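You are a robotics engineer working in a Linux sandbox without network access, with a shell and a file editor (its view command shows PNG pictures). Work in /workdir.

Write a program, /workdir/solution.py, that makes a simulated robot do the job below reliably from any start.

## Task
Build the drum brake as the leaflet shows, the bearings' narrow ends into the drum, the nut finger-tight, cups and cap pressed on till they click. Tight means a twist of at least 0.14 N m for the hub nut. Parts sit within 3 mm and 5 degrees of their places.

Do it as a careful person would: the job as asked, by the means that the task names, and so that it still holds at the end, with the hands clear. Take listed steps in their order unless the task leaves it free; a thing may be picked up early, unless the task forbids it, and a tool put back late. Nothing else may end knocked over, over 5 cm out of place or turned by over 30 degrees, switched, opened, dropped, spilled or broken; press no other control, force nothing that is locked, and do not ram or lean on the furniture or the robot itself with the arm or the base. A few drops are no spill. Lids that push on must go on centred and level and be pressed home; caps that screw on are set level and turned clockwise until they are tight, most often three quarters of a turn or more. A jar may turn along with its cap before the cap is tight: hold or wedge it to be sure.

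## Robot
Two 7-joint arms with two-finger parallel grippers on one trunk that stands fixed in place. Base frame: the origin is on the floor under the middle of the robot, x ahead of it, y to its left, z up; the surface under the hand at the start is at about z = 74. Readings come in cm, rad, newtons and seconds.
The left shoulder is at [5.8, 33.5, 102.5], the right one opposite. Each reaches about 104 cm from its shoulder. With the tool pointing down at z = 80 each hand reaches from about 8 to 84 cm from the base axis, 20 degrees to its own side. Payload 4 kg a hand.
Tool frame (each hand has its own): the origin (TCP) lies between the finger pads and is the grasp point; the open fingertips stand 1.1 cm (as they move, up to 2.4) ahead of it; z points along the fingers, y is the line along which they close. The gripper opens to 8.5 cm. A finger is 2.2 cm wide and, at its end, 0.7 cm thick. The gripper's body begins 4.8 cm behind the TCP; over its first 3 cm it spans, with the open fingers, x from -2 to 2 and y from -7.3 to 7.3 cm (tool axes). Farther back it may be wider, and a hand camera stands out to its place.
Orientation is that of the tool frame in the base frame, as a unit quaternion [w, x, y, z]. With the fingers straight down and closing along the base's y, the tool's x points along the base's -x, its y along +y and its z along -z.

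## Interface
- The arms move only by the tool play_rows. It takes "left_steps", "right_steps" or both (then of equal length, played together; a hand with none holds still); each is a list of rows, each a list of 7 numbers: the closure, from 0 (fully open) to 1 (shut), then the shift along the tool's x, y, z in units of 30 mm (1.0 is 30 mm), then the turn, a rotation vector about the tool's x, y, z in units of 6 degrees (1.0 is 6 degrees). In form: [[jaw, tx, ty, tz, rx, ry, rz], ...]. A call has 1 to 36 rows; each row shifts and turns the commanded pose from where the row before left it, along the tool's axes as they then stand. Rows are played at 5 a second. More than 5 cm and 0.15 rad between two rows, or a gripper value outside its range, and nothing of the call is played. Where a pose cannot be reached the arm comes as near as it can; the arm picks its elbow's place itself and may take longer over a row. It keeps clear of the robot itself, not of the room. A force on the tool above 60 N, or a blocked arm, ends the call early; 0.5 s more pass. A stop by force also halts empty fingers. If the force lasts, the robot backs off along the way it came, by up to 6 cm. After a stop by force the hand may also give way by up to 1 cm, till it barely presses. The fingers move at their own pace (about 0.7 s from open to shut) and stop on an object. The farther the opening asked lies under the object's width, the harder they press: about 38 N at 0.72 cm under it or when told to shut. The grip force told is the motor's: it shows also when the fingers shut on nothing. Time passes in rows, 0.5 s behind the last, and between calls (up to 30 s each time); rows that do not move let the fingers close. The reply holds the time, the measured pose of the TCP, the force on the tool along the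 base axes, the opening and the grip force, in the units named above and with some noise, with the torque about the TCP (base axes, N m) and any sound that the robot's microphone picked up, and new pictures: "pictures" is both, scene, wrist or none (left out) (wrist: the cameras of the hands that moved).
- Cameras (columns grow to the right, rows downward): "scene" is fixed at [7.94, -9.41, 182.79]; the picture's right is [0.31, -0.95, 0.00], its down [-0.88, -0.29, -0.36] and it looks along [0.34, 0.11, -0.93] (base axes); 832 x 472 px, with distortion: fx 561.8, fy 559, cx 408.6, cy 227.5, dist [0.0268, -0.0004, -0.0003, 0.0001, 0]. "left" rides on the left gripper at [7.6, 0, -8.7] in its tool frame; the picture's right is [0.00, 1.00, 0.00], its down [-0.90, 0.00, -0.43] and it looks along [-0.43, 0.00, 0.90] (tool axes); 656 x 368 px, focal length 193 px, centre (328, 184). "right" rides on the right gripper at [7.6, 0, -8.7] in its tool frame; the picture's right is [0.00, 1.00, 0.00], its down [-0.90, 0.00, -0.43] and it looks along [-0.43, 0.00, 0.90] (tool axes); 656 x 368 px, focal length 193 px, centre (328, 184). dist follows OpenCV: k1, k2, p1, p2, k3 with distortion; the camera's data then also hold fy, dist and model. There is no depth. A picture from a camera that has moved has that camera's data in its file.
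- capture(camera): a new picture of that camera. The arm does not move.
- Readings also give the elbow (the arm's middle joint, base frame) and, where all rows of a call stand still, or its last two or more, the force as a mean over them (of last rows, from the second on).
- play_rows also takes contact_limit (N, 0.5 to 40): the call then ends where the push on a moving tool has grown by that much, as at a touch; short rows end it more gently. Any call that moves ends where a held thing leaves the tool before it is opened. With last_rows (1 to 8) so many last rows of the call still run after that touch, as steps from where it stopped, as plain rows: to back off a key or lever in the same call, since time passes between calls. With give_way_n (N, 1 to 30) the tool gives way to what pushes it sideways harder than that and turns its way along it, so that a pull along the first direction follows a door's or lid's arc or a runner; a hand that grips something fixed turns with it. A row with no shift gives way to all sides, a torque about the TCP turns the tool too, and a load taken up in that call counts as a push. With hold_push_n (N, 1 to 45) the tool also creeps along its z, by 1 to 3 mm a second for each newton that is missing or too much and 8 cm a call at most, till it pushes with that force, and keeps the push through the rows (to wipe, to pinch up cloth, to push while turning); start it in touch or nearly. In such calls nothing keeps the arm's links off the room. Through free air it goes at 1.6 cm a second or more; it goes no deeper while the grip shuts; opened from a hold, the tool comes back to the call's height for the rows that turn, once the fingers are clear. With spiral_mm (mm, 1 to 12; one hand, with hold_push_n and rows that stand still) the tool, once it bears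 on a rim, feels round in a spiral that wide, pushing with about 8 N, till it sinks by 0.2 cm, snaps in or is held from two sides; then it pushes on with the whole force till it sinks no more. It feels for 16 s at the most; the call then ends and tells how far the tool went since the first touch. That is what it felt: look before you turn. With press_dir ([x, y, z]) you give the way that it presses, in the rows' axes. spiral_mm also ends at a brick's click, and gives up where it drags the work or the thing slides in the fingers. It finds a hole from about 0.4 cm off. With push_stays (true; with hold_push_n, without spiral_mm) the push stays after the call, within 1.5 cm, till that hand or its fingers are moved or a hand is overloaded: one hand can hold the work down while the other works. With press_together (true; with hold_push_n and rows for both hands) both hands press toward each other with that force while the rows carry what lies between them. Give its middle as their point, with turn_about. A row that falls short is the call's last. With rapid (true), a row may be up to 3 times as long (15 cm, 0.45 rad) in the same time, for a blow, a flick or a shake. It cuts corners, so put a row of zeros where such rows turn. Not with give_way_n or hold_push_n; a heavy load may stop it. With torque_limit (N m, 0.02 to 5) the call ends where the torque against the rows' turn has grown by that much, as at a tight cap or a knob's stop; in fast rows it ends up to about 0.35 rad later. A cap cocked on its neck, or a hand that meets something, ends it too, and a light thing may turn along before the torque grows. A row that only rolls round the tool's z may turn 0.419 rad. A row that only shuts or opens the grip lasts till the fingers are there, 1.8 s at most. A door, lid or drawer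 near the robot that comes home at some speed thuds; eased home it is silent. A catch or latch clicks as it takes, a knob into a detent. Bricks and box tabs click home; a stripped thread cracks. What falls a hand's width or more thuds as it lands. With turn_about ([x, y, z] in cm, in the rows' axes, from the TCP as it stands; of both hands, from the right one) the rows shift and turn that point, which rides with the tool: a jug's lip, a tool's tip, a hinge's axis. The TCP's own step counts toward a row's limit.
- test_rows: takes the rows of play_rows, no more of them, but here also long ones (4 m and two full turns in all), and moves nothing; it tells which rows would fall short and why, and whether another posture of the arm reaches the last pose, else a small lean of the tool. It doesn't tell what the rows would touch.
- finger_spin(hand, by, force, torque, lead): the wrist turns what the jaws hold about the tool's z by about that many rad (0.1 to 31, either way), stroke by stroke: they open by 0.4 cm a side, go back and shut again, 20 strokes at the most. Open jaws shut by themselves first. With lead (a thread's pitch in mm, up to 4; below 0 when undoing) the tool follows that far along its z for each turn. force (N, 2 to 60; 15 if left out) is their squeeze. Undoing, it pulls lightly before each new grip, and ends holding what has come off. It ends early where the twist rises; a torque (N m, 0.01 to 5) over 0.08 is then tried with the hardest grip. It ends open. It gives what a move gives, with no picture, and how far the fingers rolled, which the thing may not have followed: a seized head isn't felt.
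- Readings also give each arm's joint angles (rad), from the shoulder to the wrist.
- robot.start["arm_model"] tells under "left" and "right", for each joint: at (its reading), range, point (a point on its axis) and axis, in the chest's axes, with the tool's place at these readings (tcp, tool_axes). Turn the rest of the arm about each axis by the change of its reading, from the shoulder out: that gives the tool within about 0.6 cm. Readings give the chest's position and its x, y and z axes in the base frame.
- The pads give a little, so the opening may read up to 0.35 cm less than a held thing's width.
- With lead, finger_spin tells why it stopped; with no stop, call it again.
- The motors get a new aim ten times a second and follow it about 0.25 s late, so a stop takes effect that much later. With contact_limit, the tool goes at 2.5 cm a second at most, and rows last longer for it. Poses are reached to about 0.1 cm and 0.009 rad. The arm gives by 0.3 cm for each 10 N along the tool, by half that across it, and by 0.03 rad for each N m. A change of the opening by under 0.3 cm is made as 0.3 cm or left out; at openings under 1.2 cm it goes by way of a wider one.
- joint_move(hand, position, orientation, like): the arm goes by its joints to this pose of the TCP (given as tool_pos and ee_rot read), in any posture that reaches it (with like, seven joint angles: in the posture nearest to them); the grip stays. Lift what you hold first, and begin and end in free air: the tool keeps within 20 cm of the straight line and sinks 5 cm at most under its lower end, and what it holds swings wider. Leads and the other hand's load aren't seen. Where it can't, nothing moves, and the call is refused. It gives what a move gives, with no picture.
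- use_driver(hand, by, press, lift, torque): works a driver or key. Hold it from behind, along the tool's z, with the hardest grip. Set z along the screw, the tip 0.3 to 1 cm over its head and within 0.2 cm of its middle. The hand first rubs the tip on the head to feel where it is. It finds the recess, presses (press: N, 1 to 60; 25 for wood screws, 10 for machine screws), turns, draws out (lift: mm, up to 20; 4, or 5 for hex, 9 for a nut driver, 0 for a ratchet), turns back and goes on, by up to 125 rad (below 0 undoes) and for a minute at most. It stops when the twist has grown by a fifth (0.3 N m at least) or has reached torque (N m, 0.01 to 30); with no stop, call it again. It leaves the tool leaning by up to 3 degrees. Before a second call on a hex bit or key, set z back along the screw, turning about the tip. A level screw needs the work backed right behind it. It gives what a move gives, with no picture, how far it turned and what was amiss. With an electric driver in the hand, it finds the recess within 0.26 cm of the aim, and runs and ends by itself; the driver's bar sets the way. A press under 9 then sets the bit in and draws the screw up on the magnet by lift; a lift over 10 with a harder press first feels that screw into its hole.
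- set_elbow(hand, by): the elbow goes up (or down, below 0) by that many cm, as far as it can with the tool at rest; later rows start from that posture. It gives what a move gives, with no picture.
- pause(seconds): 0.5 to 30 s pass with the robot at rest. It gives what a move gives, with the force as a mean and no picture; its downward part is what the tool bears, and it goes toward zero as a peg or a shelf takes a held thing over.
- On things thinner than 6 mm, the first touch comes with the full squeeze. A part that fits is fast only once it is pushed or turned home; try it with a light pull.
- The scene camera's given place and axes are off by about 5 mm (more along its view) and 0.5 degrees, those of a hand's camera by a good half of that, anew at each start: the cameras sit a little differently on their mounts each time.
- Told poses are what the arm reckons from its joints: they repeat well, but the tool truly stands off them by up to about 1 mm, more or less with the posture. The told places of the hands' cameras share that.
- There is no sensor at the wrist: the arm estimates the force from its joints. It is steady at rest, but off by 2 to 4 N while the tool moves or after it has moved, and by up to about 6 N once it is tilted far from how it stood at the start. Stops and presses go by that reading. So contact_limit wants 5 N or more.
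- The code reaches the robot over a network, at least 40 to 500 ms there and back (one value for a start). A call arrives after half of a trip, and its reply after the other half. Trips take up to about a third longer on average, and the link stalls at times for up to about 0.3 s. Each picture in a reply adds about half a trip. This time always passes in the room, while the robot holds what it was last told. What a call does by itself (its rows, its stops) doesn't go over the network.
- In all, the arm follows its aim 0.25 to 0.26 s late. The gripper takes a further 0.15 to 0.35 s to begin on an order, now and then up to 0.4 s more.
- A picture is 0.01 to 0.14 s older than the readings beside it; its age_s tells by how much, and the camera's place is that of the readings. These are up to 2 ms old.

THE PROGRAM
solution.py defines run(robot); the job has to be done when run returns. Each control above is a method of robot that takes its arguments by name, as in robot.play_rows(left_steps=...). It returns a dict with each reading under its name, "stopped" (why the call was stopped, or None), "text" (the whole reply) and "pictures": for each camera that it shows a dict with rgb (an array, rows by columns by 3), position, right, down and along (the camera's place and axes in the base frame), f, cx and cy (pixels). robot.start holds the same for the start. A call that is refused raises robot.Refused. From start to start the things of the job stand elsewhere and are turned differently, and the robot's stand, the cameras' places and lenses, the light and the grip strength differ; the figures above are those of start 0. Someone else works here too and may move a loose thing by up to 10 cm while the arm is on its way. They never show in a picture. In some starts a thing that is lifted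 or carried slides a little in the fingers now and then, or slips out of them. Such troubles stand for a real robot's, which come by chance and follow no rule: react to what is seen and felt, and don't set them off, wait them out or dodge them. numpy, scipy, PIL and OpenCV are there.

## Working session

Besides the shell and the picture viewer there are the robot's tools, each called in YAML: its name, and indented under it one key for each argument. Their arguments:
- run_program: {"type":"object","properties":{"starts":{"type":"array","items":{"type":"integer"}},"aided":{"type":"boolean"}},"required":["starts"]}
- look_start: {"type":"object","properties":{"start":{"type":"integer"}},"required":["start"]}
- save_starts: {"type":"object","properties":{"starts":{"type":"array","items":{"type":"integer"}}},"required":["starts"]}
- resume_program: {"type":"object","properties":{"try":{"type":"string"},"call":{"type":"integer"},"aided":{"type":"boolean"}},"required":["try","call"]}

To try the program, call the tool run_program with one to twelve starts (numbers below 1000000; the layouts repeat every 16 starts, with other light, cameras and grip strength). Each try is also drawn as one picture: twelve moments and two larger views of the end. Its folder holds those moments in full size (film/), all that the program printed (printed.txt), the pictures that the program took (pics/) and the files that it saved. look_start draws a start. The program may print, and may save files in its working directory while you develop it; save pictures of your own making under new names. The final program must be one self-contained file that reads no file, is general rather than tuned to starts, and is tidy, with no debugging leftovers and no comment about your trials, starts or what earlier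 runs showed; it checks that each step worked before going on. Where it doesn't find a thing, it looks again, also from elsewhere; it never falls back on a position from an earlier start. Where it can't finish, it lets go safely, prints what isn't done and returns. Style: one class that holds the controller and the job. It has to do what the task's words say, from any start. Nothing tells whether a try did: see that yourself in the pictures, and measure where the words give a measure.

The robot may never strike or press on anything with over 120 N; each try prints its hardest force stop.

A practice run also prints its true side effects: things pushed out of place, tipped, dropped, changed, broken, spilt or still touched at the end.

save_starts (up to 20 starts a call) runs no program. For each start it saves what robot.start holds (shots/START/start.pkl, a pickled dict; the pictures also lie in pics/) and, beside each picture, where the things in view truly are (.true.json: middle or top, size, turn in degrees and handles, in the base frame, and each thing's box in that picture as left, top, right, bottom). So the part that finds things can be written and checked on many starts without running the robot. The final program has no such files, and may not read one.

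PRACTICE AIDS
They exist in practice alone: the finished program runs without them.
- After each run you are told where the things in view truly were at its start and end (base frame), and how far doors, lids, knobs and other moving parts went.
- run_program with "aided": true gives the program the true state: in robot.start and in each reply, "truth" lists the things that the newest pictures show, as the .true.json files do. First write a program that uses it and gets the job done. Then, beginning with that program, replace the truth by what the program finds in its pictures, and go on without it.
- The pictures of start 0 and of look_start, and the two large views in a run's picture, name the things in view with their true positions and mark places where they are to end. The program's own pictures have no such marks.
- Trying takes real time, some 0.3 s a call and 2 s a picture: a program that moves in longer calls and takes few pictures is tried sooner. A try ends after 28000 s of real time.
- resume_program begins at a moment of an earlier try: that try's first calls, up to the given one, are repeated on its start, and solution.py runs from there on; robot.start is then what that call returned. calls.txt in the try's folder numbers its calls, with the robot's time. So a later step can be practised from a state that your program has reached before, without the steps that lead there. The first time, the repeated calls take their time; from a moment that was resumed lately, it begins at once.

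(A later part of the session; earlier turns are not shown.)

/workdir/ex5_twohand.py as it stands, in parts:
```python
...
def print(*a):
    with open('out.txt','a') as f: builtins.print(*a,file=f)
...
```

```bash
cd /workdir && cat > chk_nut.py <<'E'
import glob,json,re,numpy as np,cv2
from PIL import Image
for d in sorted(glob.glob('runs/043_*')):
    P={int(f.split('/')[-1].split('_')[0]):f for f in glob.glob(d+'/pics/*.png')}
    s=[]
    for n in sorted(P)[-16:]:
        p=np.array(json.load(open(P[n][:-3]+'json'))['position'])
        s.append(f"{n}:{np.hypot(*(p[:2]-(54,3))):.0f}/{p[2]:.0f}")
    print(d[-3:],' '.join(s))
E
python3 chk_nut.py; sed -n 1301,1323p solution.py; sed -n 1385,1406p solution.py
```

```text
100 422:35/100 424:8/100 439:8/103 441:28/89 444:28/85 448:28/86 450:28/101 452:8/101 466:8/98 471:8/101 473:44/90 476:44/86 480:44/87 482:44/102 484:8/102 501:8/107
101 471:41/100 473:7/100 487:8/103 490:36/89 493:36/85 497:36/86 499:36/101 501:7/101 514:8/98 518:8/101 520:40/90 523:40/86 528:40/87 530:40/102 532:8/102 546:8/107
102 419:38/100 421:8/100 436:8/103 438:38/90 441:38/85 445:38/86 447:38/101 449:7/101 463:8/98 467:8/101 469:43/90 472:43/86 476:43/87 478:43/102 480:8/102 497:8/107
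103 450:36/100 452:8/100 467:8/103 469:40/89 472:40/85 476:40/86 478:40/101 480:8/101 493:7/98 497:7/101 499:45/90 503:45/86 507:45/87 509:45/102 511:8/102 526:8/107
104 487:37/100 489:8/100 503:8/103 506:32/89 509:32/85 513:32/86 515:32/101 517:8/101 530:8/98 535:8/101 537:46/90 540:46/86 544:46/87 546:46/102 548:8/102 564:8/107
105 408:34/100 411:8/100 425:8/103 427:40/89 430:40/85 435:40/86 437:40/101 439:8/101 453:8/98 457:8/101 459:47/90 462:46/86 466:47/87 468:46/102 470:8/102 485:8/107
106 559:48/90 562:48/86 566:48/87 568:48/102 573:16/104 575:19/104 577:36/104 580:11/104 582:16/104 584:30/104 588:30/90 591:30/86 595:30/87 597:30/102 599:8/102 615:8/107
107 458:34/100 461:7/100 475:8/103 477:37/89 480:37/85 484:37/86 487:37/101 489:8/101 503:8/98 507:8/101 509:47/90 512:47/86 516:46/87 518:46/102 520:8/102 535:8/107
108 519:8/101 522:45/90 525:45/86 529:45/87 534:25/104 536:29/104 538:42/104 541:19/104 543:26/104 545:38/104 549:35/90 552:35/86 556:35/87 558:35/102 560:8/102 575:8/107
109 418:37/100 420:7/100 435:8/103 437:36/90 440:36/85 444:35/86 446:36/101 448:7/101 463:8/98 467:8/101 469:42/90 472:42/86 476:42/87 478:42/102 480:8/102 496:8/107
110 406:31/100 408:7/100 423:8/103 425:36/89 428:36/85 432:36/86 434:36/101 436:8/101 451:8/98 455:8/101 457:47/90 460:47/86 464:47/87 466:47/102 468:8/102 485:8/107
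111 460:33/100 462:7/100 476:8/103 479:37/89 482:37/86 486:37/86 488:37/101 490:8/101 503:8/98 507:8/101 509:46/90 512:47/86 517:47/87 519:47/102 521:8/102 536:8/107
    def insert(self, step):
        """Brings the held part over its seat, lines it up by sight, lowers it by feel and lets go; gives its pose."""
        seat = self.plate @ step.seat
        around = step.name in TINY
        height = self.holding(seat, (PIN_TOP if around else SPINDLE_TOP) + 1.2 - step.seat[2, 3])[2, 3]
        self.move((self.raised(height - self.tool()[2, 3]), GENTLE))
        self.check_hold()
        self.travel(self.holding(seat, step.entry + 1.2), height, around)
        view = screened(self.check_hold(), self.fitted())
        seat = refine([view], PLATE, self.plate, (0.06, 0.06, 0.04, 0, 0, 0.1)) @ step.seat
        self.move((self.holding(seat, step.entry + 0.4), 1))
        lowest, highest = step.drop
        self.clicked = False
        self.lower((self.holding(seat, step.entry - 0.4), 0.1),
                   (self.holding(seat, min(step.entry - 0.45, lowest + 0.5)), 0.3), (self.holding(seat, lowest), 0.1))
        if self.height_over(seat) > highest:
            self.stay(5, hold_push_n=8, spiral_mm=3)
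            if self.height_over(seat) > highest:
                raise RuntimeError("it does not go onto its seat")
        pose = self.tool() @ self.held
        self.release()
        return pose

    def bring(self, step):
        """Gets the part onto what guides it, unless an earlier attempt has left it there; gives its pose."""
        if self.is_missing(step.name) and (self.taken or step.name in self.dropped):
            views = [self.look_over(step.seat, yaw) for yaw in (45, 135)]
            pose = self.find_over_seat(step, views, np.arange(0, step.entry, 0.15), tilt=15)
            if pose is not None:
                return pose
            self.search_brake(step.name)
        self.pick(step, self.claim(step.name))
        return self.insert(step)

    def fit_part(self, step):
        pose = self.bring(step)
        if step.name == "nut":
            self.tighten(step, pose)
        yaws = SIDES[self.hand] * (step.yaw + np.array([0, 90, 45, 135]))
        if step.name in PRESSES and not any(self.press(step, yaw) for yaw in yaws):
            raise RuntimeError("it does not go home")
        self.verify(step)

    # ------------------------------------------------------------ the drum
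```

```bash
cd /workdir && cat > chk_nut.py <<'E'
import glob,json,re,numpy as np,cv2
from PIL import Image
L=[]
for d in sorted(glob.glob('runs/043_*')):
    P={int(f.split('/')[-1].split('_')[0]):f for f in glob.glob(d+'/pics/*.png')}
    N=sorted(P);pos={n:np.array(json.load(open(P[n][:-3]+'json'))['position']) for n in N}
    k=max(i for i,n in enumerate(N) if np.hypot(*(pos[n][:2]-(54,3)))<9 and 97.4<pos[n][2]<98.6)
    im=np.array(Image.open(P[N[k+1]]).convert('RGB'))[150:270,263:393]
    im=cv2.resize((255*(im/255)**.8).astype('uint8'),None,fx=2.6,fy=2.6,interpolation=cv2.INTER_CUBIC)
    cv2.putText(im,d.split('start')[1],(4,18),0,.6,(255,255,0),2);L.append(im)
Image.fromarray(np.vstack([np.hstack(L[i:i+4]) for i in range(0,12,4)])).save('v/nut.png')
E
python3 chk_nut.py; for k in 'slipped out' 'has slid' 'no longer where' 'laid down' 'brake is built'; do echo "$k: $(cat runs/043_*/printed.txt | grep -c "$k") in $(grep -l "$k" runs/043_*/printed.txt | wc -l) tries"; done; cat runs/043_*/printed.txt | grep -v -e 'slipped out' -e 'has slid' -e 'no longer where' -e 'laid down' -e 'brake is built'; md5sum runs/043_*/solution.py | cut -c1-32 | sort | uniq -c
```

```text
slipped out: 12 in 5 tries
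has slid: 6 in 5 tries
no longer where: 6 in 6 tries
laid down: 3 in 3 tries
brake is built: 12 in 12 tries
     12 e1501af9493d5c064d73cde85bfdbd37
```

View /workdir/v/nut.png

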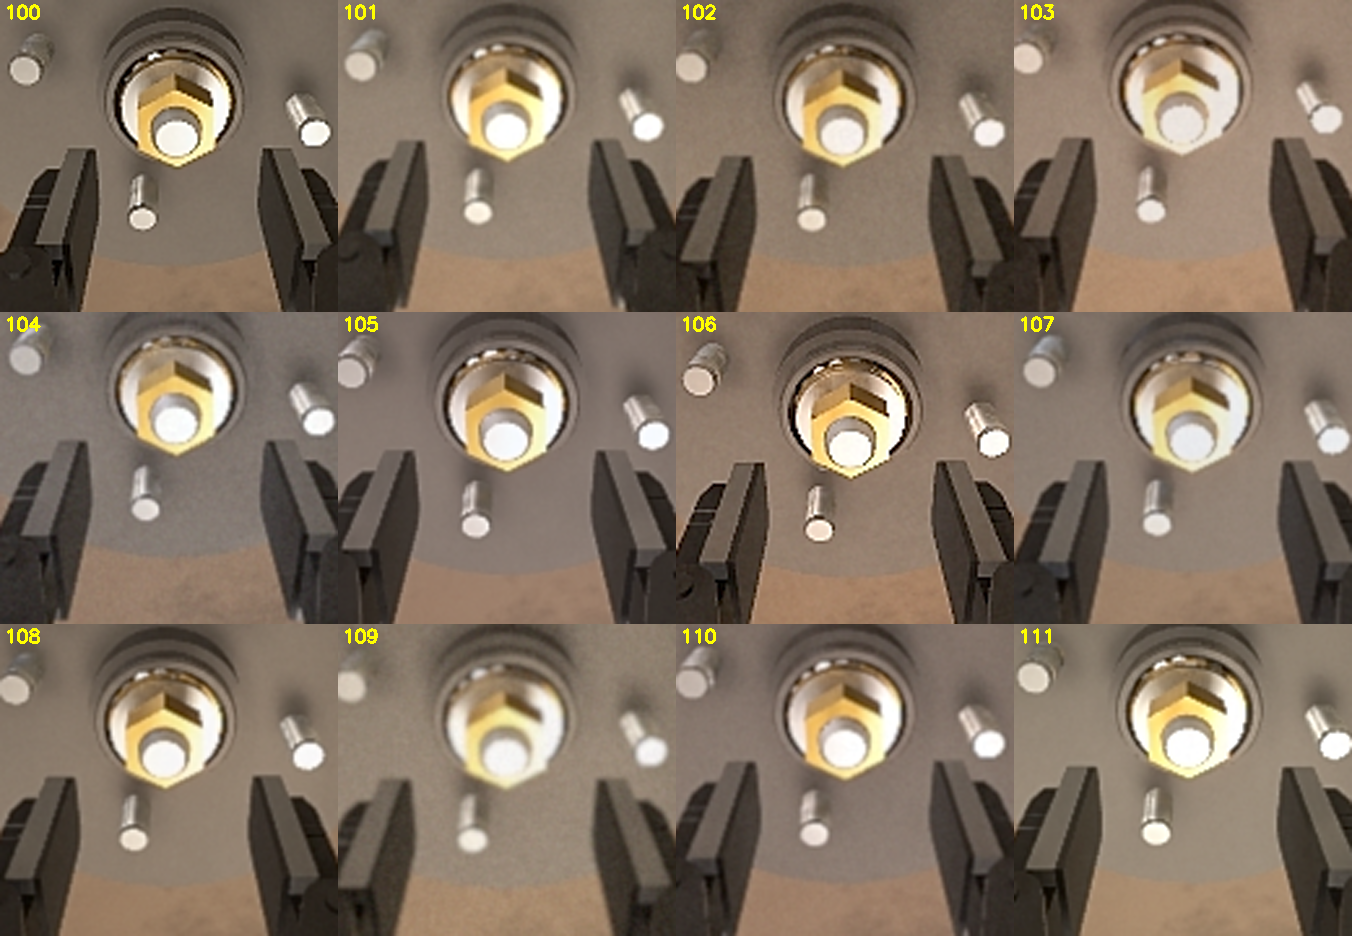

